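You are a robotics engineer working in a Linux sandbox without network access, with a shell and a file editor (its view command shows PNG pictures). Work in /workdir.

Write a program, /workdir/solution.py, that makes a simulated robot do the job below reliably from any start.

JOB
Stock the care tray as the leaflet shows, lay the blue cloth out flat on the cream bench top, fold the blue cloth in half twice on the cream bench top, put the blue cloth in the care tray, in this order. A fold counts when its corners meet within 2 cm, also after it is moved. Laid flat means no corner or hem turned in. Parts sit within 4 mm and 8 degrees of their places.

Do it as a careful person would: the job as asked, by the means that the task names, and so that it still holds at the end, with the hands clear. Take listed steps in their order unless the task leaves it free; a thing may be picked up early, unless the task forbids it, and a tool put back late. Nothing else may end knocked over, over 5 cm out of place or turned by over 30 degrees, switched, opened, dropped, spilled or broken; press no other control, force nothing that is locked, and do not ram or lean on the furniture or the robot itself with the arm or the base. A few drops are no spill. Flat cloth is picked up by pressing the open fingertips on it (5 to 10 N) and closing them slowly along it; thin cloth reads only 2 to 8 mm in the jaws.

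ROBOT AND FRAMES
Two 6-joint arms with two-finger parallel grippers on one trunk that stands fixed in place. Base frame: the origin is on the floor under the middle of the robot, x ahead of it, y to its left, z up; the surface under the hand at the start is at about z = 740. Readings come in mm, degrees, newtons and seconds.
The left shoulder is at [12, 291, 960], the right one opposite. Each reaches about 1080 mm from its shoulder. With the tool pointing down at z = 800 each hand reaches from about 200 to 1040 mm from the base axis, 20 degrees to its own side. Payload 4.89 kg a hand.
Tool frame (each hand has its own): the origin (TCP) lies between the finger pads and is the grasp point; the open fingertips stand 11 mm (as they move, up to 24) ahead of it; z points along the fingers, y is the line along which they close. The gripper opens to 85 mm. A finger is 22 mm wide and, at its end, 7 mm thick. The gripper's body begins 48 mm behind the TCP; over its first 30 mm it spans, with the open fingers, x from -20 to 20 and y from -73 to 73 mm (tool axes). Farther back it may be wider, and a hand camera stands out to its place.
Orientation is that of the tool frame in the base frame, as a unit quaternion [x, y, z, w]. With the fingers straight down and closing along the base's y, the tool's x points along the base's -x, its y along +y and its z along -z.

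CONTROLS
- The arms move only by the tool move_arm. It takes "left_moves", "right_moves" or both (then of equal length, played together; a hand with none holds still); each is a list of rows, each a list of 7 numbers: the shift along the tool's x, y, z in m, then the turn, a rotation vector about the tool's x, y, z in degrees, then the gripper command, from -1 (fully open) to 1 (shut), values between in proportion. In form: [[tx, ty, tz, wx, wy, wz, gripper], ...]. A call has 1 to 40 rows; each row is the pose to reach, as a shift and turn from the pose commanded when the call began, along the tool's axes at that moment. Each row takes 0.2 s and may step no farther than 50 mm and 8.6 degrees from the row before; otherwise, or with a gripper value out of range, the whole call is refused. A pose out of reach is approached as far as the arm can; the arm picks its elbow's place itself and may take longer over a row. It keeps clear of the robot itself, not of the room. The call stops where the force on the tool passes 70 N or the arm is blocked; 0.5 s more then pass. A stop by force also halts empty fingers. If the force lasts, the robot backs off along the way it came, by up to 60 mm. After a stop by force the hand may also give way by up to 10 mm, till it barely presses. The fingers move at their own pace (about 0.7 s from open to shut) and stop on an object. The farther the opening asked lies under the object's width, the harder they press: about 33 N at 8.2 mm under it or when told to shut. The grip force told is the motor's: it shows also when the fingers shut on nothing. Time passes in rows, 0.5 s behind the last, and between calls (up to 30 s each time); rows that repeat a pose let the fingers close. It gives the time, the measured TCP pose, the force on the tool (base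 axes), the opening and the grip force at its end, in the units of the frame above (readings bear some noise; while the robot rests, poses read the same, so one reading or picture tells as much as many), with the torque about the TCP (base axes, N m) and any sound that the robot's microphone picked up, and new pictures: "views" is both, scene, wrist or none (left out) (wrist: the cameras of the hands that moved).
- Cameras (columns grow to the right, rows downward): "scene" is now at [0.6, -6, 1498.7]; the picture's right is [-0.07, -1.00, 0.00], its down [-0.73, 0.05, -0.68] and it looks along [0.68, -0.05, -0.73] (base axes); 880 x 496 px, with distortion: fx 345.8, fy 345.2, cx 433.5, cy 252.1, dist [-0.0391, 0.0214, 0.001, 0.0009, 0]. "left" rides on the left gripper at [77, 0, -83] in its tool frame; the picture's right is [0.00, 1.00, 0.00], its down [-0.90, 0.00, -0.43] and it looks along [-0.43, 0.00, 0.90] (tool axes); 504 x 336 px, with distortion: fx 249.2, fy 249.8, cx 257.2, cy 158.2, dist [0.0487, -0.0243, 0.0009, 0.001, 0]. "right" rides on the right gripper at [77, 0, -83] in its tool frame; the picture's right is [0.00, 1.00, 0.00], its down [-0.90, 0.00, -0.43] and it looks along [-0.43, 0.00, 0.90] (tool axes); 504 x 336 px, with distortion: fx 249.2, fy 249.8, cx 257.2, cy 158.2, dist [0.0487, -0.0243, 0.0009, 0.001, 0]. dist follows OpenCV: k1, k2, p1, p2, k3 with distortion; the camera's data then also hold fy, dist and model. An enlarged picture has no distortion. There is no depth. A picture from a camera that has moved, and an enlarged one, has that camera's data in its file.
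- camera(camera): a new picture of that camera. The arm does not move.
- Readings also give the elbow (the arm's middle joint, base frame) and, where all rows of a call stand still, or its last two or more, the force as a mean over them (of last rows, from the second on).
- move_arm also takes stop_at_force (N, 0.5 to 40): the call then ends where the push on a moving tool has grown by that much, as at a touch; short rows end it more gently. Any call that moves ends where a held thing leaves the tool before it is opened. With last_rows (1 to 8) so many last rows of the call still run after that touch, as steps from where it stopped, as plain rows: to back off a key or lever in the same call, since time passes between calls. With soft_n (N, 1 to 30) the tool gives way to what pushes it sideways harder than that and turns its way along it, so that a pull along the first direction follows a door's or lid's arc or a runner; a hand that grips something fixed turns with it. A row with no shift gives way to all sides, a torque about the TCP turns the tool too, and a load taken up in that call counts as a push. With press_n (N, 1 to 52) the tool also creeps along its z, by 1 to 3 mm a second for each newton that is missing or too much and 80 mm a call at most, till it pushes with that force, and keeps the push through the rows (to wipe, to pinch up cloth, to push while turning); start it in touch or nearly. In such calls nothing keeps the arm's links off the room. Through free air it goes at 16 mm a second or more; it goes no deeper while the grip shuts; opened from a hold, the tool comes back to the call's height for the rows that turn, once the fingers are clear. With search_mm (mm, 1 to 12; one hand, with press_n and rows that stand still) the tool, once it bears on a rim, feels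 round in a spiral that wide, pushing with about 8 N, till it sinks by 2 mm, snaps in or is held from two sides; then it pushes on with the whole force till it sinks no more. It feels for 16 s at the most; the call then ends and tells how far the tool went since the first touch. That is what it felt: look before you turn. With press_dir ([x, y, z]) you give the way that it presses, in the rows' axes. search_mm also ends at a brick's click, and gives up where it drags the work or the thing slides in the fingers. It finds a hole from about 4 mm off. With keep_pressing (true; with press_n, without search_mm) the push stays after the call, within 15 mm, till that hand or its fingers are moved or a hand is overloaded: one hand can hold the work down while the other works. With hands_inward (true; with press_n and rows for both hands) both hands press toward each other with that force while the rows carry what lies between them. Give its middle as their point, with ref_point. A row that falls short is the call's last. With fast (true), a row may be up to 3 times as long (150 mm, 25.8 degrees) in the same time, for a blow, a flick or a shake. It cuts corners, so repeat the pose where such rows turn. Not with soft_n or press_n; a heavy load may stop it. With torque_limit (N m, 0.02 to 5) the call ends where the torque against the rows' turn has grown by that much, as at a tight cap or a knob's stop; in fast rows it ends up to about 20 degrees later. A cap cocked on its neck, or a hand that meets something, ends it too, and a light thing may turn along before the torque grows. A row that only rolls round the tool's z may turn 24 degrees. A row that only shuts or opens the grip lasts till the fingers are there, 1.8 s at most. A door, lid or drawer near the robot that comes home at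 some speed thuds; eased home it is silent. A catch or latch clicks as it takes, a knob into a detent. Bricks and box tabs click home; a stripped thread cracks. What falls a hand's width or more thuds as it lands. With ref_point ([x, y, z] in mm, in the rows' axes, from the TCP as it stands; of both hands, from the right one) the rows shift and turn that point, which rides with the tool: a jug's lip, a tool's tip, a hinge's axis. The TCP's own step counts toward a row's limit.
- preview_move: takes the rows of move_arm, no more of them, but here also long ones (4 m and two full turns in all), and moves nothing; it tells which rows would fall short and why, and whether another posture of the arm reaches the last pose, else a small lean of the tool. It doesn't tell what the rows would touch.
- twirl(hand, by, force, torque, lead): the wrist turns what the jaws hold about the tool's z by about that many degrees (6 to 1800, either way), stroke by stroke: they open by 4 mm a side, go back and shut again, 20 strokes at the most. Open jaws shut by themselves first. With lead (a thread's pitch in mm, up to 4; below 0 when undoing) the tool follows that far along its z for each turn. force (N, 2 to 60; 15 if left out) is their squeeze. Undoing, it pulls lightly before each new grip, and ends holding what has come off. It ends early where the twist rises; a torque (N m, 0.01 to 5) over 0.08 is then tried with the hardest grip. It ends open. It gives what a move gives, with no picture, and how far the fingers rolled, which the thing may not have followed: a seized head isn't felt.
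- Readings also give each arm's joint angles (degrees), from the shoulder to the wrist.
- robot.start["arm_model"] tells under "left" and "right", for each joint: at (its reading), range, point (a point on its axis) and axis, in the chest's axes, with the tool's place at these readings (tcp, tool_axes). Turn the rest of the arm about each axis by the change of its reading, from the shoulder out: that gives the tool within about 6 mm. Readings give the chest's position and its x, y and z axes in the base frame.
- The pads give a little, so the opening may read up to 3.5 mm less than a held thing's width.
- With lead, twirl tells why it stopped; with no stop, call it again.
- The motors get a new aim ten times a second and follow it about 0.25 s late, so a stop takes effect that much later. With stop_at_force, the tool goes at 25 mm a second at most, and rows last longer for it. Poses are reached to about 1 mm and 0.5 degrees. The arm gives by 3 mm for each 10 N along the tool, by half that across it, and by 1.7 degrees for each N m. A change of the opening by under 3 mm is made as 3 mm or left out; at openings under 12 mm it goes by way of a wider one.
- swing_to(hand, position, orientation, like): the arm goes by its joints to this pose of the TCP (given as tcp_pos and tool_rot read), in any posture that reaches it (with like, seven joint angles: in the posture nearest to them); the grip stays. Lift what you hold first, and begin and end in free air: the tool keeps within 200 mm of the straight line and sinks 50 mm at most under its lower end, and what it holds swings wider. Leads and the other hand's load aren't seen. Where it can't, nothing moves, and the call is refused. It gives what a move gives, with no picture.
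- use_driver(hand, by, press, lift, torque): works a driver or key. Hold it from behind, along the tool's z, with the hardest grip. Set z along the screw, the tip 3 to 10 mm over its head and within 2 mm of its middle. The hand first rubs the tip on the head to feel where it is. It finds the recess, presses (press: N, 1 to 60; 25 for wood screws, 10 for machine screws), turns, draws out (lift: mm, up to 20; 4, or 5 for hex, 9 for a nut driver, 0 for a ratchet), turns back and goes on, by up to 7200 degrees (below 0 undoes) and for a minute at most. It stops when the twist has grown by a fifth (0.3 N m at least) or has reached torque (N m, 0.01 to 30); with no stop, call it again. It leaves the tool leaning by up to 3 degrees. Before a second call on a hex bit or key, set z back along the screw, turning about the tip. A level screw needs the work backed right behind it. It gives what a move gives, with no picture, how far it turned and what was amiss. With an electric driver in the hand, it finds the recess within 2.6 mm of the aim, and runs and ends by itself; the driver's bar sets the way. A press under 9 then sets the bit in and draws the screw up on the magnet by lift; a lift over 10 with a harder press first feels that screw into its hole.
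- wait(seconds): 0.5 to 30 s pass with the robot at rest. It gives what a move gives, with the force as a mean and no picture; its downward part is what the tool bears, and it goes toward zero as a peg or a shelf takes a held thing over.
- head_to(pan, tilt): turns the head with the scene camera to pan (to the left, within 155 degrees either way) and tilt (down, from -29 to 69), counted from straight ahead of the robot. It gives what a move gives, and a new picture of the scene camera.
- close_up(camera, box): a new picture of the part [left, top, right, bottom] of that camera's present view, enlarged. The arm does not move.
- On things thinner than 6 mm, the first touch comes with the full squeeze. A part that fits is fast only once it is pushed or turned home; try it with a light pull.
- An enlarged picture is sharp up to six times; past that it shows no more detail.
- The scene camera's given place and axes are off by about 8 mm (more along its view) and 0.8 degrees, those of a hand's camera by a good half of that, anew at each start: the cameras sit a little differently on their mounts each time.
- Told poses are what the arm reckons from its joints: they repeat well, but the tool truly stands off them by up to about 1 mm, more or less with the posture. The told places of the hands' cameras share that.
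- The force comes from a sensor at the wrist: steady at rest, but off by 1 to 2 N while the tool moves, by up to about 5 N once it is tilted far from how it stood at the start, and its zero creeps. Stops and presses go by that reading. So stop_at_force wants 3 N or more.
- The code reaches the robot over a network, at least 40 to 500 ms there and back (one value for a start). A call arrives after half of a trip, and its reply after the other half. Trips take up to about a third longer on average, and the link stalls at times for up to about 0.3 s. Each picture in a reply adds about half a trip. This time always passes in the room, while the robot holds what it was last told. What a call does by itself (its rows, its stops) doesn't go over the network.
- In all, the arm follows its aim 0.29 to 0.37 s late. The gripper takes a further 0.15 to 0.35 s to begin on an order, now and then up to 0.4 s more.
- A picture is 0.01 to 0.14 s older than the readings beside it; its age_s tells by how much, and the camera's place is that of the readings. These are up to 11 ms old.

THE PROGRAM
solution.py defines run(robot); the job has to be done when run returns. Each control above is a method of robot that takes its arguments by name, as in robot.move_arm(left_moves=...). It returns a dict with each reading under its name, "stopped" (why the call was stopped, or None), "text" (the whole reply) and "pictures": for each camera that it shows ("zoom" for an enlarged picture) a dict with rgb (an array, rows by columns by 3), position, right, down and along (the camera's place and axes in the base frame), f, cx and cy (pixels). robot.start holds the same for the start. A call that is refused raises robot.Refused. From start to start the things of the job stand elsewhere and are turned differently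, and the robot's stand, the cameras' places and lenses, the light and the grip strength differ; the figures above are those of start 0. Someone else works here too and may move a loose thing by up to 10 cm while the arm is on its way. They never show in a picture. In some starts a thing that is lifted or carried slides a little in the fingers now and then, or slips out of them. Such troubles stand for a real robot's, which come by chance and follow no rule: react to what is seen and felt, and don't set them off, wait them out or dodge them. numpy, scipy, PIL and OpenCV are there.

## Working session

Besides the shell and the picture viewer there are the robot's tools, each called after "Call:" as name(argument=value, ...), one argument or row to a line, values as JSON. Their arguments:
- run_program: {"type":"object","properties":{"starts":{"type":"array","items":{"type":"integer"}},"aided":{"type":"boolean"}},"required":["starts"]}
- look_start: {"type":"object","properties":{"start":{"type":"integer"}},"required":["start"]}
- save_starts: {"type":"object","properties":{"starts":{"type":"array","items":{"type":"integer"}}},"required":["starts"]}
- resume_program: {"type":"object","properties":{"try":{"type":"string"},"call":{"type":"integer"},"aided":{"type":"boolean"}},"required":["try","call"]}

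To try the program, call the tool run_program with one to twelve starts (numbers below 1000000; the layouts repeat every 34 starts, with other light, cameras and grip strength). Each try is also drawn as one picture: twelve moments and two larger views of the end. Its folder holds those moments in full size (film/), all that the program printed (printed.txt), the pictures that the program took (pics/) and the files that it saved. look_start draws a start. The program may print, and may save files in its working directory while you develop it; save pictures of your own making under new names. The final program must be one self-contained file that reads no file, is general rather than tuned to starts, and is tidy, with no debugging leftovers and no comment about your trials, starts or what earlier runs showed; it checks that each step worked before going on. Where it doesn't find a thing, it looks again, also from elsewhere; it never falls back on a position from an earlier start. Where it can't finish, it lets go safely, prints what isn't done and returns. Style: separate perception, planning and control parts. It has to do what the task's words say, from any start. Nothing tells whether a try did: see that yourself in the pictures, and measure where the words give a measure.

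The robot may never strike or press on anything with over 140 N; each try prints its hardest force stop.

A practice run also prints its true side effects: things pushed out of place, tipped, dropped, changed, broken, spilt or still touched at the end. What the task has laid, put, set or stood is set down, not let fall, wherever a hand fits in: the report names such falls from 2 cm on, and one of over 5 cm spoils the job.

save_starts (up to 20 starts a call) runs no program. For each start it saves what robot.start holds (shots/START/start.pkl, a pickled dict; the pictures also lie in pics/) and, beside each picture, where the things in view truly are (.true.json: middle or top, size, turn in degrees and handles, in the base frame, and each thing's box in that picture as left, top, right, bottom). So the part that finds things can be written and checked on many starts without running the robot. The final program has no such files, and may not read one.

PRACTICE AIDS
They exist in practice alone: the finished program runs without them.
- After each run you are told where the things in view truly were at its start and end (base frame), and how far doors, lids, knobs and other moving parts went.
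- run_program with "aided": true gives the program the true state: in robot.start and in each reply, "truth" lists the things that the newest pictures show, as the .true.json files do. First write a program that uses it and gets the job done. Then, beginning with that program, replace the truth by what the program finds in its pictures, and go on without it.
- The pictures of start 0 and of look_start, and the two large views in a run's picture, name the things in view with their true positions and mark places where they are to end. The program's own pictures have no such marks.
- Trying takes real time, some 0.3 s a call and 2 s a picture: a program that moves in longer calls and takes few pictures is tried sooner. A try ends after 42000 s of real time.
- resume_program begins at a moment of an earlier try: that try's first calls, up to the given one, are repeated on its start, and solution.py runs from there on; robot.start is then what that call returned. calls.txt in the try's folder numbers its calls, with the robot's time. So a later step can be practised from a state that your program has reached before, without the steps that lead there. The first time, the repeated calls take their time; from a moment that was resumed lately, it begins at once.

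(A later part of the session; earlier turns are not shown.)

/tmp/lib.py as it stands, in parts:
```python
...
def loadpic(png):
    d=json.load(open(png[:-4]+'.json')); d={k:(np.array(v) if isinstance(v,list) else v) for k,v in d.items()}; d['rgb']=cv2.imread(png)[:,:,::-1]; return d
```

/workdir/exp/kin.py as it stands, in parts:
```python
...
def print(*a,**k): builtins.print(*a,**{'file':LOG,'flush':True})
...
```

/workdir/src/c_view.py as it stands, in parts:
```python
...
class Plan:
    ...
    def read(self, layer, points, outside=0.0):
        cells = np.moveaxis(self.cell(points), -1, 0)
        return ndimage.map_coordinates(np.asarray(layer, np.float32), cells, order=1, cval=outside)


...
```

```bash
cd /workdir; cat src/m_control.py src/p_stock.py src/z_debug.py exp/r1.py mk.sh
```

```text
# ======================================================================================
# Control
# ======================================================================================

class Control:
    """The robot's arms, grippers and cameras."""

    def __init__(self, robot, world):
        self.robot, self.world, self.state = robot, world, dict(robot.start)
        self.arms = {hand: Arm(hand, robot.start) for hand in HANDS}
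        self.asked = {hand: min(self.opening(hand), FULL_OPENING) for hand in HANDS}
        self.loads = dict.fromkeys(HANDS)
        self.mounts = {camera: np.zeros(6) for camera in ("scene", *HANDS)}

    def call(self, control, **arguments):
        reply = getattr(self.robot, control)(**arguments)
        self.state.update(reply)
        return reply

    def pose(self, hand):
        return Pose(np.array(self.state[hand + "_tcp_pos"], float),
                    Rotation.from_quat(self.state[hand + "_tool_rot"]).as_matrix())

    def opening(self, hand):
        return float(self.state[hand + "_opening"])

    def force(self, hand):
        return np.array(self.state[hand + "_ft_force"], float)

    def spheres(self, hand):
        return self.arms[hand].spheres(self.pose(hand), self.opening(hand))

    def _rows(self, hand, poses, openings):
        """Rows count from the commanded pose, which lies off the measured one by what the arm gives."""
        now, force = self.pose(hand), self.force(hand)
        give = (now.R.T @ force) * (0.15, 0.15, 0.3) if norm(force) > 3 else np.zeros(3)
        return [[*((now.R.T @ (pose.p - now.p) + give) / 1000).tolist(), *rotation_vector(now.R.T @ pose.R).tolist(),
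                 1 - 2 * min(max(float(opening), 0.0), FULL_OPENING) / FULL_OPENING]
                for pose, opening in zip(poses, openings)]

    def play(self, paths, openings=None, **options):
        """Plays equally long lists of poses, by hand. Returns why the move stopped early, or None."""
        count = len(next(iter(paths.values())))
        openings = {hand: np.broadcast_to((openings or self.asked).get(hand, self.asked[hand]), count)
                    for hand in paths}
        for first in range(0, count, 40):
            part = slice(first, first + 40)
            reply = self.call("move_arm", **options, **{hand + "_moves": self._rows(hand, path[part], openings[hand][part])
                                                        for hand, path in paths.items()})
            self.asked.update({hand: float(openings[hand][part][-1]) for hand in paths})
            if reply["stopped"]:
                return reply["stopped"]
            if not options and any(norm(self.pose(hand).p - path[part][-1].p) > 12 for hand, path in paths.items()):
                return "fell short"
        return None

    def move(self, stations, pace=45.0, openings=None, **options):
        """Moves the hands in step along straight lines through their stations."""
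        paths = {hand: [self.pose(hand)] for hand in stations}
        for goals in zip(*stations.values()):
            count = max(self.arms[hand].steps_between(paths[hand][-1], goal, pace) for hand, goal in zip(stations, goals))
            for hand, goal in zip(stations, goals):
                paths[hand] += self.arms[hand].between(paths[hand][-1], goal, count)
        return self.play({hand: path[1:] for hand, path in paths.items()}, openings, **options)

    def lift(self, hands, height, pace=30.0):
        """Straight up, or as far as the arms reach."""
        goals = {}
        for hand in hands:
            now = self.pose(hand)
            poses = [Pose(now.p + UP * height * share, now.R) for share in (1.0, 0.75, 0.5, 0.25)]
            goals[hand] = [next((pose for pose in poses if self.arms[hand].slack(pose) > 2), now)]
        return self.move(goals, pace)

    def grip(self, hands, opening, **options):
        return self.play({hand: [self.pose(hand)] for hand in hands}, dict.fromkeys(hands, opening), **options)

    def route(self, hand, goal, opening=None, pace=45.0):
        width = max(self.opening(hand), opening or 0.0)
        return plan_route(self.arms[hand], self.world, self.pose(hand), goal, width, self.spheres(OTHER[hand]),
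                          self.loads[hand], pace)

    def travel(self, hand, goal, opening=None, pace=45.0):
        """Takes a hand to a pose in free air by a clear way. Returns why it did not get there, or None."""
        poses = self.route(hand, goal, opening, pace)
        if poses is None:
            return "no clear way"
        return self.play({hand: poses}, None if opening is None else {hand: opening})

    def rest(self, hands=HANDS):
        for hand in sorted(hands, key=lambda hand: -self.pose(hand).p[2]):
            goal, now = self.arms[hand].rest(), self.pose(hand)
            if norm(now.p - goal.p) > 10:
                self.travel(hand, goal)

    def turn_head(self, target):
        sight = np.asarray(target, float) - self.robot.start["pictures"]["scene"]["position"]
        reply = self.call("head_to", pan=bearing(sight), tilt=math.degrees(math.atan2(-sight[2], apart(sight, (0, 0)))))
        return View(reply["pictures"]["scene"], "scene", self.mounts["scene"])

    def look(self, camera):
        return View(self.call("camera", camera=camera)["pictures"][camera], camera, self.mounts[camera])

    def enlarge(self, view, points, margin=0.0):
        """An enlarged picture of the part of the camera's present view that holds the points."""
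        points = np.atleast_2d(points)
        pixels = view.project(points)
        pad = margin * view.focal[0] / max(((points - view.eye) @ view.axes[:, 2]).min(), 30.0)
        low = np.clip(pixels.min(0) - pad, 0, view.size - 24)
        high = np.clip(pixels.max(0) + pad, low + 24, view.size)
        reply = self.call("close_up", camera=view.camera, box=[int(value) for value in (*low, *high)])
        return View(reply["pictures"]["zoom"], view.camera, self.mounts[view.camera])

    def look_closely(self, camera, points, margin):
        return self.enlarge(self.look(camera), points, margin)


# ======================================================================================
# The steps of the job
# ======================================================================================

class Survey:
    """Finds the things and keeps the world up to date."""

    def __init__(self, control):
        self.control, self.world, self.references = control, control.world, {}

    def reference(self, view):
        if view.camera not in self.references:
            self.references[view.camera] = bench_colour(view)
        return bench_colour_in(view, self.references[view.camera])

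    def first_look(self):
        control, world = self.control, self.world
        control.rest()
        world.bench = find_bench(control.turn_head((720, 0, BENCH_Z)))
        view = control.turn_head(world.bench.point(250, -100))
        world.leaflet = find_leaflet(view, world.bench, self.reference(view))
        self.find_tray()
        self.calibrate()
        view = control.look("scene")
        world.bench = find_bench(view)
        world.leaflet = find_leaflet(view, world.bench, self.reference(view))

    def find_tray(self):
        """From the head, and from other angles of the head if it is not seen at once."""
        control, world = self.control, self.world
        for aside in (None, -300, 300):
            view = control.look("scene") if aside is None else control.turn_head(world.bench.point(250, aside))
            rough = spot_tray(view, world.bench, self.reference(view))
            if rough is None:
                continue
            close = control.enlarge(view, rough.centre, 200)
            if not world.empty_holes():
                yaw = rough.yaw if abs(wrap(rough.yaw - world.tray.yaw)) < 90 else rough.yaw + 180
                world.tray = Tray(rough.centre, yaw)
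                return
            score, tray = max((match_holes(close, Tray(rough.centre, rough.yaw + turn), world.empty_holes(), 25, 7)
                               for turn in (0, 180)), key=lambda match: match[0])
            if score > 0.3:
                world.tray = fit_tray([close], [tray], world.empty_holes(), control.mounts)[0]
                return
        raise Trouble("the care tray was not found")

    def calibrate(self):
        """Finds how the cameras sit on their mounts from several views of the tray."""
        control, world = self.control, self.world
        tray, views, guesses = world.tray, [], []
        corners = [tray.point(u, v, 35) for u in (-155, 155) for v in (-112, 112)]
        for hand in HANDS:
            arm = control.arms[hand]
            target = tray.point(45, 0, 35)
            facing = bearing(target - arm.base)
            for turn, distance, sight in ((-85, 290, (-18, 0)), (-40, 400, (-15, 20)), (0, 250, (-18, 0)),
                                          (0, 430, (-30, 0)), (40, 400, (-15, -20)), (85, 290, (-18, 0))):
                pose = arm.viewpoint(target, distance, facing + turn, sight)
                if pose is None or pose.p[2] < BENCH_Z + 150 or control.travel(hand, pose, FULL_OPENING):
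                    continue
                whole = control.look(hand)
                view = control.enlarge(whole, corners, 12)
                score, guess = match_holes(view, tray, LEAFLET_ORDER, 40, 4)
                if score > 0.3:
                    views.append(view)
                    guesses.append(guess)
                if distance > 420 or hand not in self.references:
                    self.references[hand] = bench_colour(whole)
            control.rest([hand])
        cameras = [hand for hand in HANDS if sum(view.camera == hand for view in views) >= 2]
        if not cameras:
            raise Trouble("the hand cameras did not see the care tray")
        world.tray, control.mounts, _ = fit_tray(views, guesses, LEAFLET_ORDER, control.mounts, cameras)
        close = control.look_closely("scene", corners, 20)
        guess = match_holes(close, tray, LEAFLET_ORDER, 25, 4)[1]
        control.mounts = fit_tray([close], [guess], LEAFLET_ORDER, control.mounts, ["scene"], world.tray)[1]

    def free_places(self, plan, kind):
        """The points of the plan where an item could be."""
        world, points = self.world, plan.points.reshape(-1, 3)
        points = points[world.bench.inset(points) > 0]
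        return points[world.distance(points + UP * 10, kind) > kind.radius - 6]

    def spot_items(self, view, kinds, plan, least=0.5):
        """Notes those of the kinds that the view shows upright."""
        found = []
        for kind in kinds:
            score, item = spot_item(view, self.reference(view), kind, self.free_places(plan, kind))
            if score > least:
                self.world.items[kind] = item
                found.append(kind)
        return found

    def find_items(self):
        """Looks over the bench round the tray from the head."""
        control, world = self.control, self.world
        middle = world.bench.local(world.tray.centre)[1]
        corners = [world.bench.point(u, middle + v, z) for u in (0, 560) for v in (-560, 260) for z in (0, 110)]
        view = control.look_closely("scene", corners, 0)
        plan = Plan(np.min(corners, 0), np.max(corners, 0), BENCH_Z, 3.5)
        world.items.clear()
        return self.spot_items(view, world.empty_holes(), plan)


class Stocking:
    """Puts the items into their holes in the leaflet's order."""

    def __init__(self, control, survey):
        self.control, self.survey, self.world = control, survey, control.world

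    def run(self):
        for kind in LEAFLET_ORDER:
            for _ in range(5):
                if self.attempt(kind):
                    break
            else:
                raise Trouble(f"the {kind.name} is not in its hole")

    def attempt(self, kind):
        control, world = self.control, self.world
        if kind not in world.items:
            control.rest()
            if kind not in self.survey.find_items():
                return False
        plans = plan_grasps(control.arms, world, world.items[kind])
        if not plans:
            return False
        hand = plans[0].hand
        control.rest([OTHER[hand]])
        label = self.inspect(hand, kind)
        if kind not in world.items:
            return False
        turn = None if label is None else wrap(world.tray.yaw - 90 - label)
        plans = plan_grasps({hand: control.arms[hand]}, world, world.items[kind], turn)
        if not plans or not self.take(kind, plans[0]) or not self.seat(kind, plans[0]):
            return False
        if turn is not None:
            self.turn_label(kind, wrap(turn - (plans[0].seat_yaw - plans[0].yaw)))
        return True

    def measure(self, hand, kind, search):
        """Measures an upright item within search of its known place; forgets it if it is not there."""
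        control, world = self.control, self.world
        known = world.items.pop(kind)
        view = control.look_closely(hand, [known.foot, known.foot + UP * kind.height], search + kind.radius)
        places = self.survey.free_places(Plan.around(known.foot, search, BENCH_Z, 1.5), kind)
        score, item = spot_item(view, self.survey.reference(view), kind, places)
        if score > 0.3:
            item, share = fit_item(view, item, (6, 6, 0.2), 0.1)
            note("measure", kind.name, score, share, item.foot)
            if share > 0.5:
                world.items[kind] = Item(kind, at(item.foot, BENCH_Z), UP)
        return view

    def inspect(self, hand, kind):
        """Looks at an item and its neighbours from near by. Returns the bearing of its label, if it has one."""
        control, world = self.control, self.world
        arm, votes, label = control.arms[hand], np.zeros(360), None
        for turn, sight in ((0, (-28, 0)), (0, (-5, 36)), (0, (-5, -36)), (70, (-5, 36)), (-70, (-5, -36))):
            foot = world.items[kind].foot
            pose = arm.viewpoint(foot + UP * 35, 290, bearing(foot - arm.base) + turn, sight)
            if pose is None or control.travel(hand, pose, FULL_OPENING):
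                continue
            whole = control.look(hand)
            self.survey.spot_items(whole, world.empty_holes(), Plan.around(foot, 160, BENCH_Z, 2.5))
            view = self.measure(hand, kind, 20)
            if kind not in world.items or kind.label is None:
                break
            if apart(world.items[kind].foot, foot) > 25:
                votes[:] = 0
            votes += label_votes(view, self.survey.reference(view), world.items[kind])
            label = label_bearing(votes)
            note("label", label)
            if label is not None:
                break
        return label

    def take(self, kind, grasp):
        control, world, hand = self.control, self.world, grasp.hand
        known = world.items[kind].foot
        above = grasp_pose(kind, known, grasp.yaw, grasp.pitch, kind.height - kind.hold + 45)
        if control.travel(hand, above, open_for(kind)):
            return False
        self.measure(hand, kind, 20)
        if kind not in world.items or apart(world.items[kind].foot, known) > 8:
            return False
        foot = world.items[kind].foot
        stations = [grasp_pose(kind, foot, grasp.yaw, grasp.pitch, lift) for lift in (kind.height - kind.hold + 30, 0)]
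        control.move({hand: stations[:1]})
        if not control.move({hand: stations[1:]}, 15, stop_at_force=8):
            control.move({hand: stations[1:]})
            control.grip([hand], 2 * kind.radius - 6)
            note("grip", control.opening(hand), control.state[hand + "_grip_force"])
            if abs(control.opening(hand) - 2 * kind.radius + 0.5) < 3.5 and control.state[hand + "_grip_force"] > 8:
                pose = control.pose(hand)
                control.loads[hand] = Item(kind, pose.R.T @ (foot - pose.p) * (1, 0, 1), pose.R.T @ UP)
                del world.items[kind]
                return True
        self.let_go(hand, kind)
        del world.items[kind]
        return False

    def let_go(self, hand, kind):
        self.control.grip([hand], open_for(kind))
        self.control.loads[hand] = None
        self.control.lift([hand], kind.height - kind.hold + 50)

    def holding_over(self, hand, foot, axes):
        """The hand's pose that stands the held item on foot."""
        return Pose(foot - axes @ self.control.loads[hand].foot, axes)

    def seat(self, kind, grasp):
        control, world, hand = self.control, self.world, grasp.hand
        axes = tool_axes(grasp.seat_yaw, grasp.pitch)
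        held(control, hand, "gripped")
        stopped = control.lift([hand], Tray.RIM + 14)
        held(control, hand, "lifted")
        stopped = stopped or control.travel(hand, self.holding_over(hand, world.tray.hole(kind, Tray.RIM + 14), axes), pace=35)
        held(control, hand, "over")
        if stopped:
            raise Trouble(stopped)
        tray = world.tray
        view = control.look_closely(hand, [tray.point(u, v, 30) for u in (40, 155) for v in (-112, 112)], 10)
        tray, _, share = fit_tray([view], [tray], world.empty_holes(), control.mounts)
        note("tray", share, tray.hole(kind) - world.tray.hole(kind), tray.yaw)
        world.tray = tray
        for _ in range(2):
            control.move({hand: [self.holding_over(hand, tray.hole(kind, Tray.BLOCK_TOP + 4), axes)]}, 15)
        held(control, hand, "hover")
        seated = self.holding_over(hand, tray.hole(kind, Tray.FLOOR), axes)
        control.move({hand: [Pose(seated.p - UP * 3, axes)]}, 4, stop_at_force=5)
        note("down", control.pose(hand).p - seated.p, control.force(hand))
        if control.pose(hand).p[2] > seated.p[2] + 3:
            control.play({hand: [control.pose(hand)] * 3}, press_n=10, search_mm=5,
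                         press_dir=(control.pose(hand).R.T @ -UP).tolist())
            note("search", control.pose(hand).p - seated.p, control.force(hand), control.state["text"][:300])
        world.stocked.append(kind)
        self.let_go(hand, kind)
        return True

    def turn_label(self, kind, turn):
        """Turns a seated item in its hole, stroke by stroke, till its label faces as the tray's does."""
        control, world = self.control, self.world
        seat = world.tray.hole(kind, Tray.FLOOR)
        for _ in range(4):
            stroke = abs(turn) > 4 and plan_stroke(control.arms, world, kind, turn)
            if not stroke:
                return
            hand, pitch, first, last = stroke
            note("stroke", stroke)
            control.rest([OTHER[hand]])
            if control.travel(hand, grasp_pose(kind, seat, first, pitch, kind.height - kind.hold + 35), open_for(kind)):
                return
            if not control.move({hand: [grasp_pose(kind, seat, first, pitch)]}, 15, stop_at_force=8):
                control.grip([hand], 2 * kind.radius - 5)
                count = math.ceil(abs(last - first) / 7.5)
                poses = [grasp_pose(kind, seat, yaw, pitch, 2) for yaw in np.linspace(first, last, count + 1)]
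                control.play({hand: poses + [grasp_pose(kind, seat, last, pitch)]})
                turn -= last - first
            self.let_go(hand, kind)


import traceback, pickle, time
_LOG = open("log.txt", "w")
_C = []
def _fmt(a):
    if isinstance(a, (float, np.floating)): return "%.2f" % a if abs(a) < 10 else "%.1f" % a
    if isinstance(a, np.ndarray): return np.array2string(a, precision=1, suppress_small=True, separator=",", max_line_width=300).replace(" ", "").replace("\n", "")
    if isinstance(a, (tuple, list)): return "(" + " ".join(_fmt(x) for x in a) + ")"
    return str(a)
def note(*a):
    print("%5.0f" % (_C[0].state["clock"] if _C else 0), "#%d" % _N[0], *map(_fmt, a), file=_LOG, flush=True)
_N = [0]
_call = Control.call
def _logged(self, control, **k):
    if not _C: _C.append(self)
    r = _call(self, control, **k); _N[0] += 1
    if r.get("stopped"): note("   STOP", r["stopped"][:150])
    if "sound" in r.get("text", "") or "thud" in r.get("text", ""): note("   SOUND", [l for l in r["text"].split("\n") if "sound" in l or "thud" in l])
    return r
Control.call = _logged
_play = Control.play
def _played(self, paths, openings=None, **o):
    r = _play(self, paths, openings, **o)
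    if r == "fell short": note("   SHORT", {h: _fmt(self.pose(h).p - p[-1].p) for h, p in paths.items()}, self.state["text"][:400])
    return r
Control.play = _played
_travel = Control.travel
def _travelled(self, hand, goal, *a, **k):
    r = _travel(self, hand, goal, *a, **k)
    if r == "no clear way": note("   NOWAY", hand, self.pose(hand).p, goal.p)
    return r
Control.travel = _travelled
def truth(name):
    for t in _C[0].state.get("truth") or []:
        if t["name"] == name and "centre" in t: return t
def held(control, hand, what):
    load, pose = control.loads[hand], control.pose(hand)
    item = Item(load.kind, pose.p + pose.R @ load.foot, pose.R @ load.axis)
    view = control.look_closely(hand, [item.foot, item.foot + item.axis * load.kind.height], load.kind.radius + 10)
    fit, share = fit_item(view, item, (3, 3, 3), 4, (3, 2, 1.5, 1))
    t = truth(load.kind.name)
    note(" held", what, share, pose.R.T @ (fit.foot - item.foot), 57.3 * pose.R.T @ (fit.axis - item.axis), "true",
         t and (pose.R.T @ (t["centre"] - item.foot - item.axis * load.kind.height / 2), t["tilt"], t["yaw"]), control.opening(hand))
def run(robot):
    world = World(); control = Control(robot, world); survey = Survey(control)
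    try:
        survey.first_look()
        t = truth("care tray")
        note("tray", world.tray.centre, wrap(world.tray.yaw), t and (t["centre"], t["yaw"]), "bench", world.bench.centre, world.bench.yaw, "leaf", world.leaflet and (world.leaflet.centre, world.leaflet.yaw))
        note("mounts", *[np.round(m, 2).tolist() for m in control.mounts.values()])
        pickle.dump((control.mounts, survey.references), open("cal.pkl", "wb"))
        survey.find_items()
        note("items", [(k.name[-6:], truth(k.name) and (i.foot - truth(k.name)["centre"])[:2], truth(k.name) and (truth(k.name)["yaw"] - 90) % 360) for k, i in world.items.items()])
        Stocking(control, survey).run()
        control.rest(); control.look_closely("scene", world.tray.centre, 200)
    except Exception:
        note(traceback.format_exc())
#!/bin/bash
cd /workdir; cat src/[a-x]_*.py src/z_debug.py exp/$1.py > solution.py; python3 -c "exec(open('solution.py').read().replace('open(\"log.txt\"','open(\"/dev/null\"'))" && date
```

```bash
cd /workdir; cat src/d_room.py src/e_items.py; cat /tmp/lib.py; cat tile.py last.sh
```

```text
# Colours against the bench top: log brightness, log red/green, log blue/green, and their spreads.
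COLOURS = {
    "bench": ((0.0, 0.0, 0.0), (0.30, 0.03, 0.04)),
    "wood": ((-0.55, 0.22, -0.29), (0.40, 0.06, 0.09)),
    "brown": ((-1.15, 0.37, -0.32), (0.26, 0.07, 0.11)),
    "black": ((-1.35, 0.01, 0.04), (0.28, 0.06, 0.08)),
    "green": ((-0.90, -0.48, -0.20), (0.30, 0.15, 0.10)),
    "white": ((-0.08, -0.015, 0.05), (0.25, 0.035, 0.035)),
    "gold": ((-0.68, 0.18, -0.62), (0.30, 0.05, 0.12)),
    "red": ((-0.98, 0.65, -0.05), (0.28, 0.11, 0.09)),
}


def bench_colour(view):
    """The colour that most of the brighter things at the bench's height have."""
    seen = view.colours(Plan((600, -400), (950, 600), BENCH_Z, 8).points).reshape(-1, 3)
    seen = seen[~np.isnan(seen[:, 0])]
    return np.median(seen[seen.sum(1) >= np.median(seen.sum(1))], 0)


def bench_colour_in(view, known):
    """The known colour of the bench, at the brightness that it has in this view."""
    shade = shades(view.rgb[::4, ::4], known).reshape(-1, 3)
    bare = shade[(abs(shade[:, 1]) < 0.04) & (abs(shade[:, 2]) < 0.05) & (abs(shade[:, 0]) < 0.5)]
    if len(bare) < 0.08 * len(shade):
        return known
    return known * math.exp(np.percentile(bare[:, 0], 65))


def shades(rgb, bench):
    """Brightness and two colour ratios, against the bench's colour."""
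    t = tones(rgb) - tones(bench)
    return np.stack([t.mean(-1), t[..., 0] - t[..., 1], t[..., 2] - t[..., 1]], -1)


def likeness(shade, colour):
    middle, spread = COLOURS[colour]
    return np.nan_to_num(np.exp(-0.5 * (((shade - middle) / spread) ** 2).sum(-1) / 1.5))


def best_placing(plan, layers, yaws, allowed=None):
    """Slides and turns a pattern over the plan. layers: pairs of a map and the pattern's points on it.

    Returns the best mean of the maps under the points, with its place and yaw."""
    best = (-np.inf, None, None)
    for yaw in yaws:
        axes = np.array([heading(yaw)[:2], heading(yaw + 90)[:2]])
        total = 0
        for layer, pattern in layers:
            cells = np.rint(np.asarray(pattern, float) @ axes / plan.step).astype(int)
            half = np.abs(cells).max()
            kernel = np.zeros((2 * half + 1,) * 2, np.float32)
            np.add.at(kernel, tuple((cells + half).T), 1.0 / len(cells) / len(layers))
            total = total + cv2.filter2D(layer.astype(np.float32), -1, kernel, borderType=cv2.BORDER_CONSTANT)
        if allowed is not None:
            total = np.where(allowed, total, -np.inf)
        cell = np.unravel_index(np.argmax(total), total.shape)
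        if total[cell] > best[0]:
            best = (float(total[cell]), plan.place(cell), yaw)
    return best


def patch(us, vs):
    return np.array(list(itertools.product(us, vs)), float)


def find_bench(view):
    """The bench top, from the steps in brightness at its front edge and at its two ends."""
    plan = Plan((300, -1100), (1100, 1300), BENCH_Z, 2.0)
    light = tones(view.colours(plan.points)).mean(-1)
    rise = np.nan_to_num(ndimage.gaussian_filter(light, (1.2, 3), order=(1, 0))).clip(0, 0.03)
    xs, ys = np.arange(380.0, 720.0), np.arange(-350.0, 550.0, 10)
    slopes = np.radians(np.arange(-6, 6.1, 0.25))
    lines = np.array([plan.read(rise, np.stack(np.broadcast_arrays(xs[:, None] - slope * ys, ys), -1)).mean(1)
                      for slope in slopes])
    row, column = np.unravel_index(np.argmax(lines), lines.shape)
    line = lines[row]
    peaks = [i for i in range(column, min(column + 30, len(xs) - 1))
             if line[i] >= max(line[i - 1], line[i + 1], 0.3 * line[column])]
    front = Placed((xs[max(peaks)], 0, BENCH_Z), math.degrees(slopes[row]))
    sideways = np.nan_to_num(ndimage.gaussian_filter(light, (3, 2), order=(0, 1))).clip(-0.03, 0.03)
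    vs = np.arange(-1000.0, 1250.0, 2)
    strips = front.centre + np.arange(20, 300, 10)[:, None, None] * front.axes[0] + vs[:, None] * front.axes[1]
    steps = plan.read(sideways, strips).mean(0)
    span = int(BENCH_WIDTH / 2)
    right, left = steps[:-span], -steps[span:]
    near = np.argmax(ndimage.maximum_filter1d(right, 21) + ndimage.maximum_filter1d(left, 21) + 0.1 * (right + left))
    window = slice(max(near - 20, 0), near + 21)
    ends = [vs[window][np.argmax(side[window])] for side in (right, left)]
    return Bench(front.point(0, np.mean(ends) + BENCH_WIDTH / 2), front.yaw)


def find_leaflet(view, bench, reference):
    """The leaflet's foot: a white margin with bare bench before and beside it, pictures behind it."""
    plan = Plan(bench.point(250, -BENCH_WIDTH / 2 - 50), bench.point(1000, BENCH_WIDTH / 2 + 50), BENCH_Z, 4.0)
    shade = shades(view.colours(plan.points), reference)
    paper = np.nan_to_num(shade[..., 2] - shade[..., 1] + 0.3 * shade[..., 0]).clip(0, 0.12) / 0.12
    printed = (np.nan_to_num(abs(shade[..., 0] - ndimage.median_filter(shade[..., 0], 15))) > 0.1) * 1.0
    bare = likeness(shade, "bench") * (1 - printed)
    half = LEAFLET_WIDTH / 2
    across, beside = np.arange(8 - half, half, 8), (-half - 30, -half - 15, half + 15, half + 30)
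    layers = ((paper, patch((8, 16), across)), (1 - paper, patch((-10, -18), across)),
              (bare, patch((-25, -45), across)), (bare, patch((8, 16, 24), beside)),
              (printed, patch(np.arange(50, 170, 12), across)))
    score, place, yaw = best_placing(plan, layers, np.arange(-30, 31, 2), bench.inset(plan.points) > 60)
    return Leaflet(place, yaw) if score > 0.5 else None


def spot_tray(view, bench, reference):
    """The tray's rough place, as a wooden oblong; which end holds the block is left open."""
    plan = Plan(bench.point(-40, -BENCH_WIDTH / 2), bench.point(620, BENCH_WIDTH / 2), BENCH_Z + 25, 5.0)
    wood = (likeness(shades(view.colours(plan.points), reference), "wood") > 0.2) * 1.0
    (u, v), step = Tray.HALF, 10
    inside = patch(np.arange(5 - u, u, step), np.arange(5 - v, v, step))
    around = np.vstack([patch((-u - 20, u + 20), np.arange(-v, v, step)),
                        patch(np.arange(-u, u, step), (-v - 25, v + 25))])
    score, place, yaw = best_placing(plan, ((wood, inside), (1 - wood, around)), np.arange(0, 180, 3),
                                     bench.inset(plan.points) > 60)
    return Tray(at(place, BENCH_Z), yaw) if score > 0.7 else None


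def match_holes(view, guess, empty, slack, turn):
    """Moves the guess by up to slack and turn so that the empty holes fall on dark discs."""
    plan = Plan.around(guess.centre, 190 + slack, guess.centre[2] + Tray.BLOCK_TOP, 1.0)
    light = tones(view.colours(plan.points)).mean(-1)
    light = np.where(np.isnan(light), np.nanmedian(light), light).astype(np.float32)
    layers = []
    for kind in empty:
        half = int(kind.radius) + 6
        radius = np.hypot(*np.mgrid[-half:half + 1, -half:half + 1]) - kind.radius - Tray.PLAY
        inner, outer = (radius > -3.5) & (radius < -0.5), (radius > 0.5) & (radius < 3.5)
        kernel = (outer / outer.sum() - inner / inner.sum()).astype(np.float32)
        layers.append((cv2.filter2D(light, -1, kernel), [kind.hole]))
    near = np.linalg.norm((plan.points - guess.centre)[..., :2], axis=-1) <= slack
    score, place, yaw = best_placing(plan, layers, guess.yaw + np.arange(-turn, turn + 0.1, 1.0), near)
    return score, Tray(at(place, guess.centre[2]), yaw)


def fit_tray(views, guesses, empty, mounts, cameras=(), known=None):
    """Fits the tray's edges to the views, each with its own first guess, and the mounts of the named cameras.

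    A known tray stays where it is. Returns the tray, the mounts and the share of the edge points that were found where they belong."""
    local, outward, rims = Tray.outline(empty)
    first = guesses[0]

    def unpack(x):
        fitted = dict(mounts, **{camera: x[4 + 6 * i:10 + 6 * i] for i, camera in enumerate(cameras)})
        for view in views:
            view.remount(fitted[view.camera])
        return (known or Tray(first.centre + x[:3], first.yaw + x[3])), fitted

    def misses(x, seen):
        tray, _ = unpack(x)
        parts = []
        for view, (chosen, pixels) in zip(views, seen):
            found = tray.local(view.onto(pixels, tray.centre[2] + local[chosen, 2]))
            parts.append(((found - local[chosen]) * outward[chosen]).sum(1) * np.where(rims[chosen], 1.0, 0.5))
        return np.concatenate(parts + [x * trust])

    trust = np.r_[1e-3, 1e-3, 3.0 if cameras else 300.0, 1e-3, np.tile([1, 1, 1, 0.12, 0.12, 0.12], len(cameras))]
    x = np.concatenate([np.zeros(4)] + [mounts[camera] for camera in cameras])
    for round_, reach in enumerate((3.5, 3.0, 2.0, 1.5)):
        tray, _ = unpack(x)
        seen = []
        for view, guess in zip(views, guesses):
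            model = guess if round_ == 0 else tray
            points, directions = model.centre + local @ model.axes, outward @ model.axes
            pixels, steps = np.zeros((len(local), 2)), np.zeros(len(local))
            for part, darker_inside in ((rims, True), (~rims, False)):
                if part.any():
                    pixels[part], steps[part] = find_edges(view, points[part], directions[part], reach, darker_inside)
            seen.append((steps > 0.03, pixels[steps > 0.03]))
        fit = least_squares(misses, x, args=(seen,), loss="soft_l1", f_scale=0.25, x_scale="jac", max_nfev=25)
        x = fit.x
    close = int((abs(fit.fun[:-len(x)]) < 0.6).sum())
    return (*unpack(x), close / (len(local) * len(views)))


# An item's place: the middle of its bottom and the direction from there to its top.
Item = namedtuple("Item", "kind foot axis")


def colour_maps(view, reference, kind):
    shade = shades(cv2.GaussianBlur(view.rgb, (0, 0), 0.8), reference)
    return {colour: likeness(shade, colour).astype(np.float32)
            for colour in {band[4] for band in kind.bands} | {"white"}}


def item_scores(view, maps, kind, feet, axis):
    """How well the item's colours are seen, and no more of them beside it, for each of the feet."""
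    def seen(colour, points):
        pixels = view.project(points).astype(np.float32)
        return ndimage.map_coordinates(maps[colour], pixels.T[::-1], order=0, cval=0.0)

    sight = view.eye - (feet + axis * kind.height / 2)
    across = sight - np.outer(sight @ axis, axis)
    sideways = np.linalg.norm(across, axis=1)
    toward = across / np.maximum(sideways, 1.0)[:, None]
    side = np.cross(axis, toward)
    slant = np.clip((sideways - kind.radius) / np.linalg.norm(sight, axis=1) * 5 - 1, 0, 1)
    facing = np.clip(sight @ axis / np.linalg.norm(sight, axis=1) * 2.5, 0, 1)
    inside, beside = [], []
    top, top_radius, top_colour = feet + axis * kind.height, kind.bands[-1][3], kind.bands[-1][4]
    telling = {"white": 0.4}
    weight = facing * telling.get(top_colour, 1.0)
    for way in (toward, -toward, side, -side):
        inside.append((seen(top_colour, top + 0.6 * top_radius * way), weight))
    for way, share in ((-toward, 2.0), (side, 1.0), (-side, 1.0)):
        beside.append((seen(top_colour, top + (top_radius + 5) * way), weight * share))
    for low, high, low_radius, high_radius, colour in kind.bands:
        radius = (low_radius + high_radius) / 2
        weight = telling.get(colour, 1.0) * np.maximum(slant, low_radius != high_radius)
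        for height in np.linspace(low, high, 2 + int((high - low) / 13))[:-1] + min(7.0, (high - low) / 4):
            middle = feet + axis * height
            labelled = kind.label and kind.label[0] - 6 < height < kind.label[1] + 12
            for sign in (-1, 1):
                surface = middle + radius * (0.85 * toward + 0.5 * sign * side)
                inside.append((np.maximum(seen(colour, surface), 0.6 * seen("white", surface) if labelled else 0),
                               weight * (0.4 if labelled else 1.0)))
                beside.append((seen(colour, middle + sign * (max(low_radius, high_radius) + 5) * side), weight))
    own, spill = (sum(value * weight for value, weight in part) / (sum(weight for _, weight in part) + 1e-6)
                  for part in (inside, beside))
    return own * (1 - spill)


def spot_item(view, reference, kind, feet, axes=(UP,)):
    """The best of the offered places for the item, with its score."""
    pixels = view.project(feet + UP * 30)
    feet = feet[((pixels > 0) & (pixels < view.size)).all(1)]
    if not len(feet):
        return 0.0, None
    maps = colour_maps(view, reference, kind)
    best = (0.0, None)
    for axis in axes:
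        offered = feet if axis[2] > 0.5 else feet + UP * kind.radius - axis * kind.height / 2
        scores = item_scores(view, maps, kind, offered, axis)
        if scores.max() > best[0]:
            best = (float(scores.max()), Item(kind, offered[np.argmax(scores)], axis))
    return best


def item_contour(item, eye):
    """Points on the item's outline as seen from the eye, with the directions across that outline."""
    kind, foot, axis = item
    level = float((eye - foot) @ axis)
    across = eye - foot - level * axis
    toward = unit(across)
    side = cross(axis, toward)
    points, normals = [], []

    def rim(height, radius, near):
        edge = math.acos(min(radius / max(norm(across), 1.0), 1.0))
        for angle in np.linspace(-0.8, 0.8, 17) * (edge if near else math.pi - edge) + (0 if near else math.pi):
            radial = math.cos(angle) * toward + math.sin(angle) * side
            points.append(foot + axis * height + radial * radius)
            normal = unit(cross(cross(axis, radial), points[-1] - eye))
            normals.append(normal if normal @ radial > 0 else -normal)

    for low, high, radius, high_radius, _ in kind.bands:
        if radius == high_radius and norm(across) > 1.5 * radius:
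            near = radius / norm(across)
            for sign in (-1, 1):
                radial = near * toward + sign * math.sqrt(1 - near * near) * side
                for height in np.linspace(low + 3, high - 3, 3 + int((high - low) / 6)):
                    points.append(foot + axis * height + radial * radius)
                    normals.append(radial)
    first, last = kind.bands[0], kind.bands[-1]
    rim(kind.height - 0.5, last[3] - 0.4, level < kind.height)
    if norm(across) > 1.5 * kind.radius:
        rim(0.7, first[2] - 0.4, level > 0)
        if last[4] != first[4]:
            rim(last[0], last[2], True)
    return np.array(points), np.array(normals)


def fit_item(view, item, shift, tilt, reaches=(5.0, 3.0, 1.5, 1.0)):
    """Fits the item's outline. shift (along the base's axes) and tilt say how far it may be from the guess.

    Returns the item and the share of its outline that was found."""
    trust = 0.3 / np.r_[shift, [math.radians(tilt)] * 3]
    moved = np.zeros(6)
    for reach in reaches:
        points, normals = item_contour(item, view.eye)
        pixels, steps = find_edges(view, points, normals, reach)
        rays = view.rays(pixels)
        rays *= (((points - view.eye) * rays).sum(1) / (rays * rays).sum(1))[:, None]
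        offsets = ((view.eye + rays - points) * normals).sum(1)
        middle = item.foot + item.axis * item.kind.hold
        design = np.hstack([normals, np.cross(points - middle, normals)])
        change, clear = np.zeros(6), np.clip(steps / 0.06, 0, 1) * (steps > 0.012)
        for tolerance in reach * np.array([2.0, 1.0, 0.5, 0.25, 0.25]):
            weights = np.sqrt(clear / (1 + ((offsets - design @ change) / tolerance) ** 2) ** 2)
            change = np.linalg.lstsq(np.vstack([design * weights[:, None], np.diag(trust)]),
                                     np.r_[offsets * weights, -moved * trust], rcond=None)[0]
        moved += change
        axis = unit(rotation(np.degrees(change[3:])) @ item.axis)
        item = Item(item.kind, middle + change[:3] - axis * item.kind.hold, axis)
    return item, float(np.mean((abs(offsets - design @ change) < 0.6) & (steps > 0.012)))


def label_votes(view, reference, item):
    """For each degree round the item: up to +1 where this view shows its label, down to -1 where its bare body."""
    kind = item.kind
    _, outward = ring(item.foot, kind.radius, 360)
    heights = np.linspace(*kind.label, 14)
    shade = shades(view.colours(item.foot + kind.radius * outward + heights[:, None, None] * UP), reference)
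    white = np.exp(-0.5 * ((shade[..., 1] / 0.08) ** 2 + (shade[..., 2] / 0.14) ** 2))
    body = likeness(shade, kind.bands[0][4])
    squarely = outward @ unit(view.eye - item.foot - UP * heights.mean())
    return (np.nan_to_num(white).mean(0) - body.mean(0)) * np.clip(squarely * 4 - 0.6, 0, 1)


def label_bearing(votes):
    """The middle of the label, or None while the votes leave it open."""
    fits = ndimage.uniform_filter1d(votes, LABEL_SPAN, mode="wrap") * LABEL_SPAN
    best = int(np.argmax(fits))
    rival = fits[abs(wrap(np.arange(360) - best)) > 12].max()
    return float(best) if fits[best] > rival + 2 else None
import sys,pickle,glob,json,time; sys.path.insert(0,'/workdir')
for f in sorted(glob.glob('/workdir/src/[a-y]_*.py')): exec(open(f).read())
from tile import tile
np.set_printoptions(precision=2,suppress=True,linewidth=170)
Z6=np.zeros(6)
def loadpic(png):
    d=json.load(open(png[:-4]+'.json')); d={k:(np.array(v) if isinstance(v,list) else v) for k,v in d.items()}; d['rgb']=cv2.imread(png)[:,:,::-1]; return d
#!/usr/bin/env python3
import sys, cv2, numpy as np, os
def tile(files,out,cols=2,w=880,label=True):
    ims=[]
    for f in files:
        im=cv2.imread(f) if isinstance(f,str) else f
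        im=cv2.resize(im,(w,int(im.shape[0]*w/im.shape[1])),interpolation=cv2.INTER_AREA if w<im.shape[1] else cv2.INTER_CUBIC)
        if label and isinstance(f,str): cv2.putText(im,os.path.basename(f)[:-4],(4,14),0,0.5,(0,0,255),1)
        ims.append(im)
    h=max(i.shape[0] for i in ims)
    ims=[np.vstack([i,np.zeros((h-i.shape[0],w,3),np.uint8)]) for i in ims]
    while len(ims)%cols: ims.append(np.zeros((h,w,3),np.uint8))
    cv2.imwrite(out,np.vstack([np.hstack(ims[r:r+cols]) for r in range(0,len(ims),cols)]))
if __name__=='__main__':
    tile(sys.argv[4:],sys.argv[1],int(sys.argv[2]),int(sys.argv[3]))
#!/bin/bash
# usage: last.sh nzooms cols width
cd /workdir; D=$(ls -d runs/* | tail -1); date; echo $D; sed -E 's/\.0([],])/\1/g; s/ real=[0-9]+//' $D/log.txt | cut -c1-200; ./tile.py v/a.png $2 $3 $(ls $D/pics/*_zoom.png | tail -$1)
```

```bash
cd /workdir; head -30 runs/013_start0/log.txt; echo; grep -v "^left_\|^right_" runs/013_start5/log.txt | cut -c1-170; ls runs/013_start0; ls runs/013_start0/pics | tail -30
```

```text
   60 #47 tray [657.5,-249.9,743.7] -94.3 ((657.0 -250.0 760.0) -94.0) bench [482.6,-99.,740.] -0.25 leaf ([993.5,-140.1,740.] -14.0)
   60 #47 mounts (0.05 -0.69 -0.81 -7.24 -6.36 -0.91) (0.34 -0.02 0.07 7.49 1.01 -1.55) (0.08 -0.62 -0.10 -1.02 1.19 -9.11)
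   60 #49 items ((bottle [7.,-4.1] 334.0) (bottle [3.5,-4.1] 148.0) (ax jar [-0.,2.4] 84.0) ( stick [9.,-2.6] 55.0) (up pen [6.5,-1.1] 187.0))
   66 #53 measure worktop oil bottle 0.35 0.75 [723.6,-502.5,740.1]
   66 #53 label None
   69 #57 measure worktop oil bottle 0.40 0.48 [722.1,-498.7,740.]
   78 #64 measure worktop oil bottle 0.32 0.74 [724.3,-502.4,740.1]
   78 #64 label None
   82 #68 measure worktop oil bottle 0.39 0.49 [722.2,-498.4,740.]
   89 #75 measure worktop oil bottle 0.36 0.77 [723.9,-502.3,740.1]
   89 #75 label None
   92 #79 measure worktop oil bottle 0.37 0.53 [722.3,-497.6,740.]
   92 #79 label 336.0
   95 #82 measure worktop oil bottle 0.38 0.75 [723.2,-502.3,740.1]
  104 #86 grip 38.8 15.8
  104 #88  held gripped 0.85 [1.8,0.1,-3.] [-1.,0.1,0.] true ([2.2,-0.8,0.] 0 64.0) 38.8
  106 #91  held lifted 0.91 [1.9,-0.1,-3.3] [-0.9,0.2,0.] true ([2.3,-0.9,-0.3] 0 64.0) 38.8
  112 #94  held over 0.89 [2.1,0.,-2.1] [-1.1,0.1,0.] true ([2.5,1.1,0.5] 0 -96.0) 38.8
  112 #96 tray 0.39 [-0.4,0.4,0.] 265.7
  116 #100  held hover 0.88 [2.1,-0.,-3.1] [-1.1,0.1,0.] true ([2.8,0.5,-0.2] 1 -96.0) 38.8
  118 #101    STOP stopped in row 5 (right hand): the force on the tool changed by as much as was asked; the commanded pose now lies on the row's line, as far along as t
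  118 #101 down [-0.3,-0.4,18.4] [0.6,0.2,-1.1]
  136 #102 search [-4.4,-4.3,-6.9] [4.3,-4.,7.6] clock: 136.5
left_tcp_pos: [398.7, 519.5, 1060.8]
left_tool_rot: [-0.003, 1.0, -0.001, 0.001]
left_ft_force: [0.2, -0.2, 0.3]
left_mean force: [0.16, -0.25, -0.07]
left_torque: [0.03, 0.02, -0.01]
left_opening: 85.2
left_grip_force: 0.0

   52 #47 tray [641.1,-108.4,740.] 93.6 ((641.0 -109.0 760.0) 94.0) bench [482.,47.,740.] 0.00 leaf ([956.,-177.,740.] -16.0)
   52 #47 mounts (0.65 -0.82 -0.40 8.30 11.5 -11.4) (0.17 -0.20 0.21 -3.38 0.47 -0.32) (-0.01 0.10 0.40 0.56 4.34 -2.32)
   52 #49 items ((bottle [2.,3.1] 40.0) (bottle [11.,1.1] 30.0) (ax jar [0.,8.6] 86.0) ( stick [1.5,2.1] 276.0) (up pen [-0.5,1.6] 149.0))
   59 #53 measure worktop oil bottle 0.37 0.77 [837.2,-324.4,740.]
   59 #53 label None
   63 #57 measure worktop oil bottle 0.37 0.68 [837.1,-323.3,740.1]
   63 #57 label 37.0
   66 #60 measure worktop oil bottle 0.49 0.80 [837.,-324.8,740.1]
   74 #64 grip 38.9 18.1
   74 #66  held gripped 0.85 [-0.5,0.5,0.7] [-1.3,0.1,0.] true ([0.,-0.1,-0.] 0 130.0) 38.9
   76 #69  held lifted 0.98 [-1.1,0.3,1.1] [-1.3,0.1,0.] true ([-0.4,0.5,0.3] 0 130.0) 38.9
   79 #72  held over 0.82 [-0.1,0.4,0.9] [-1.4,-0.1,0.] true ([-0.4,-0.5,-0.2] 1 97.0) 38.9
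   79 #74 tray 0.32 [0.3,-0.4,0.] 93.6
   82 #78  held hover 0.93 [0.,0.6,0.9] [-1.6,-0.1,0.] true ([-0.,-0.1,-0.] 0 96.0) 38.9
   85 #79    STOP stopped in row 8 (right hand): the force on the tool changed by as much as was asked; the commanded pose now lies on the row's line, as far along as t
   85 #79 down [-0.6,0.4,0.] [1.,-0.4,0.6]
   90 #85 measure wood soap bottle 0.63 0.82 [842.,-203.3,740.1]
   90 #85 label None
   92 #89 measure wood soap bottle 0.65 0.75 [841.6,-203.,740.]
   92 #89 label 31.0
   95 #92 measure wood soap bottle 0.58 0.89 [841.9,-203.8,740.1]
  103 #96 grip 30.8 19.1
  103 #98  held gripped 0.81 [-0.2,0.3,0.9] [-1.1,0.1,0.] true ([-0.4,0.7,0.] 0 120.0) 30.8
  104 #101  held lifted 0.87 [-0.9,0.7,0.6] [-1.,0.,0.] true ([-0.4,0.8,0.4] 0 120.0) 30.8
  107 #104  held over 0.85 [-0.2,0.5,0.6] [-1.1,-0.2,0.] true ([0.1,-0.6,0.2] 0 93.0) 30.8
  107 #106 tray 0.26 [-0.2,0.,-0.] 93.5
  109 #110  held hover 0.93 [-0.4,0.5,0.5] [-1.2,0.,0.] true ([0.3,-0.3,-0.5] 0 92.0) 30.8
  112 #111    STOP stopped in row 8 (right hand): the force on the tool changed by as much as was asked; the commanded pose now lies on the row's line, as far along as t
  112 #111 down [0.7,0.1,0.] [0.7,-0.1,0.8]
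  118 #117 measure beeswax jar 0.73 0.81 [608.3,-475.,740.]
  118 #117 label 84.0
  121 #120 measure beeswax jar 0.74 0.97 [607.7,-474.6,740.1]
  127 #124 grip 48.1 19.5
  127 #126  held gripped 0.82 [0.7,0.4,0.2] [-3.7,0.3,0.1] true ([0.1,0.5,0.] 0 176.0) 48.1
  129 #129  held lifted 0.90 [0.2,0.1,0.3] [-3.6,0.2,0.1] true ([-0.,-0.2,-0.4] 0 176.0) 48.1
  132 #132  held over 0.85 [1.,0.5,-0.] [-5.1,-0.4,0.2] true ([-0.8,-0.6,-0.6] 0 95.0) 48.1
  132 #134 tray 0.32 [0.6,0.7,-0.] 93.6
  135 #138  held hover 0.77 [1.4,0.3,-1.] [-4.4,0.4,0.2] true ([-0.1,-0.5,-0.2] 0 95.0) 48.1
  138 #139    STOP stopped in row 8 (right hand): the force on the tool changed by as much as was asked; the commanded pose now lies on the row's line, as far along as t
  138 #139 down [-0.1,0.2,0.1] [1.,-0.2,0.7]
  143 #145 measure touch-up stick 0.56 0.93 [728.9,-373.1,740.]
  146 #148 measure touch-up stick 0.47 0.97 [728.8,-373.1,740.]
  153 #152 grip 20.8 19.4
  153 #154  held gripped 0.94 [-0.6,0.1,0.7] [-0.8,0.5,0.] true ([-0.2,0.2,-0.] 0 6.00) 20.8
  154 #157  held lifted 0.96 [-0.6,0.3,0.4] [-0.8,0.3,0.] true ([0.9,0.3,-0.1] 0 6.00) 20.8
  157 #160  held over 0.94 [-0.5,0.3,0.4] [-0.7,0.4,0.] true ([0.2,-0.4,-0.1] 0 -14.0) 20.8
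  157 #162 tray 0.44 [-0.2,-0.1,0.] 93.6
  160 #166  held hover 0.94 [3.4,-0.2,0.1] [-4.1,1.,0.1] true ([-0.2,-0.,-0.2] 0 -14.0) 20.8
  162 #167 down [0.6,-0.7,-0.2] [0.1,-0.7,5.]
  176 #180 measure touch-up pen 0.67 0.92 [857.,44.7,740.]
  178 #183 measure touch-up pen 0.64 0.96 [856.9,45.1,740.1]
  184 #187 grip 14.0 21.3
  184 #189  held gripped 0.91 [0.5,0.1,-2.] [0.8,-0.,0.] true ([-0.6,-0.5,0.] 0 -121.0) 14.0
  185 #192  held lifted 0.94 [1.,0.2,-1.9] [0.5,0.2,0.] true ([-0.6,-0.5,0.7] 0 -121.0) 14.0
  188 #195  held over 0.89 [0.8,0.1,-2.5] [0.5,0.3,0.] true ([-1.,0.1,-0.] 0 159.0) 14.0
  188 #197 tray 0.42 [-0.4,-0.1,0.] 93.9
  191 #201  held hover 0.91 [0.9,0.1,-2.] [0.3,0.2,0.] true ([-0.9,0.2,0.1] 0 158.0) 14.0
  194 #202    STOP stopped in row 8 (left hand): the force on the tool changed by as much as was asked; the commanded pose now lies on the row's line, as far along as th
  194 #202 down [0.4,-0.2,-0.2] [0.2,0.1,1.3]
cal.pkl
calls.txt
film
film.png
log.txt
pics
printed.txt
solution.py
146_right.json
146_right.png
147_zoom.json
147_zoom.png
150_right.json
150_right.png
151_zoom.json
151_zoom.png
158_right.json
158_right.png
159_right.json
159_right.png
160_zoom.json
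160_zoom.png
162_right.json
162_right.png
163_zoom.json
163_zoom.png
169_right.json
169_right.png
170_zoom.json
170_zoom.png
172_right.json
172_right.png
173_zoom.json
173_zoom.png
174_right.json
174_right.png
175_zoom.json
175_zoom.png
```

```bash
cd /workdir; cat > /tmp/cal.py <<'E'
exec(open('/tmp/lib.py').read())
D=sys.argv[1]
fs=sorted(glob.glob(D+'/pics/*.png'))
for f in fs[:44]:
    p=loadpic(f); print(f.split('/')[-1],p['rgb'].shape[:2],np.round(p['position']),np.round(p['along'],2),round(p['f'],1))
E
python3 /tmp/cal.py runs/013_start15 | cut -c1-120; ls runs/013_start15/pics | grep true | head -3
```

```text
000_left.png (336, 504) [ 408.  480. 1150.] [ 0.43  0.   -0.9 ] 249.2
000_right.png (336, 504) [ 482.   41. 1150.] [ 0.43  0.   -0.9 ] 249.2
000_scene.png (496, 880) [  -3.   14. 1495.] [ 0.64  0.11 -0.76] 351.7
003_scene.png (496, 880) [   2.   -2. 1500.] [ 0.69 -0.01 -0.72] 351.7
004_scene.png (496, 880) [  -2.   27. 1500.] [ 0.66  0.21 -0.72] 351.7
005_scene.png (496, 880) [  -2.   27. 1500.] [ 0.66  0.21 -0.72] 351.7
006_zoom.png (497, 880) [  -2.   27. 1500.] [ 0.66  0.21 -0.72] 1234.2
008_left.png (336, 504) [ 648.  332. 1052.] [-0.1  -0.42 -0.9 ] 249.2
009_zoom.png (332, 504) [ 649.  332. 1052.] [-0.09 -0.42 -0.9 ] 311.8
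012_left.png (336, 504) [ 465.  254. 1140.] [ 0.24 -0.36 -0.9 ] 249.2
013_zoom.png (332, 504) [ 465.  254. 1141.] [ 0.24 -0.36 -0.9 ] 352.5
015_left.png (336, 504) [ 557.  268. 1014.] [ 0.41 -0.13 -0.9 ] 249.2
016_zoom.png (332, 504) [ 556.  268. 1014.] [ 0.41 -0.13 -0.9 ] 322.0
019_left.png (336, 504) [ 424.  310. 1148.] [ 0.42 -0.13 -0.9 ] 249.2
020_zoom.png (332, 504) [ 424.  310. 1148.] [ 0.41 -0.13 -0.9 ] 548.1
022_left.png (336, 504) [ 490.  330. 1142.] [ 0.39  0.17 -0.91] 249.2
023_zoom.png (332, 504) [ 489.  330. 1142.] [ 0.39  0.17 -0.9 ] 403.0
026_left.png (336, 504) [ 595.  162. 1052.] [ 0.16  0.4  -0.9 ] 249.2
027_zoom.png (332, 504) [ 595.  162. 1052.] [ 0.16  0.4  -0.9 ] 361.3
031_right.png (336, 504) [ 551.  287. 1050.] [ 0.38 -0.22 -0.9 ] 249.2
032_zoom.png (332, 504) [ 551.  287. 1049.] [ 0.38 -0.22 -0.9 ] 317.8
034_right.png (336, 504) [ 556.   96. 1138.] [ 0.42  0.08 -0.9 ] 249.2
035_zoom.png (332, 504) [ 556.   96. 1138.] [ 0.42  0.08 -0.9 ] 415.6
038_right.png (336, 504) [ 580.  187. 1012.] [ 0.28  0.33 -0.9 ] 249.2
039_zoom.png (332, 504) [ 580.  187. 1012.] [ 0.29  0.33 -0.9 ] 300.6
041_right.png (336, 504) [ 489.   83. 1147.] [ 0.28  0.32 -0.9 ] 249.2
042_zoom.png (332, 504) [ 489.   84. 1148.] [ 0.28  0.32 -0.9 ] 351.6
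044_right.png (336, 504) [ 496.  149. 1140.] [ 0.    0.43 -0.9 ] 249.2
046_zoom.png (332, 504) [ 496.  149. 1140.] [ 0.    0.43 -0.9 ] 429.8
048_right.png (336, 504) [ 683.  170. 1050.] [-0.27  0.34 -0.9 ] 249.2
049_zoom.png (332, 504) [ 683.  170. 1050.] [-0.27  0.34 -0.9 ] 329.4
052_scene.png (496, 880) [  -2.   27. 1500.] [ 0.66  0.21 -0.72] 351.7
053_zoom.png (497, 880) [  -2.   27. 1500.] [ 0.66  0.21 -0.72] 1583.1
054_scene.png (496, 880) [  -2.   27. 1500.] [ 0.66  0.21 -0.72] 351.7
055_scene.png (496, 880) [  -2.   27. 1500.] [ 0.66  0.21 -0.72] 351.7
056_zoom.png (497, 880) [  -2.   27. 1500.] [ 0.66  0.21 -0.72] 738.5
059_left.png (336, 504) [ 622.  -54. 1034.] [ 0.33 -0.28 -0.9 ] 249.2
060_left.png (336, 504) [ 622.  -54. 1034.] [ 0.33 -0.28 -0.9 ] 249.2
061_zoom.png (332, 504) [ 622.  -54. 1034.] [ 0.33 -0.28 -0.9 ] 635.4
063_left.png (336, 504) [ 569. -232. 1008.] [ 0.41 -0.38 -0.83] 249.2
064_left.png (336, 504) [ 569. -232. 1008.] [ 0.41 -0.38 -0.83] 249.2
065_zoom.png (332, 504) [ 569. -232. 1008.] [ 0.41 -0.38 -0.83] 548.1
068_left.png (336, 504) [ 790. -167.  976.] [-0.4   0.15 -0.9 ] 249.2
069_zoom.png (332, 504) [ 790. -167.  976.] [-0.4   0.15 -0.9 ] 468.1
```

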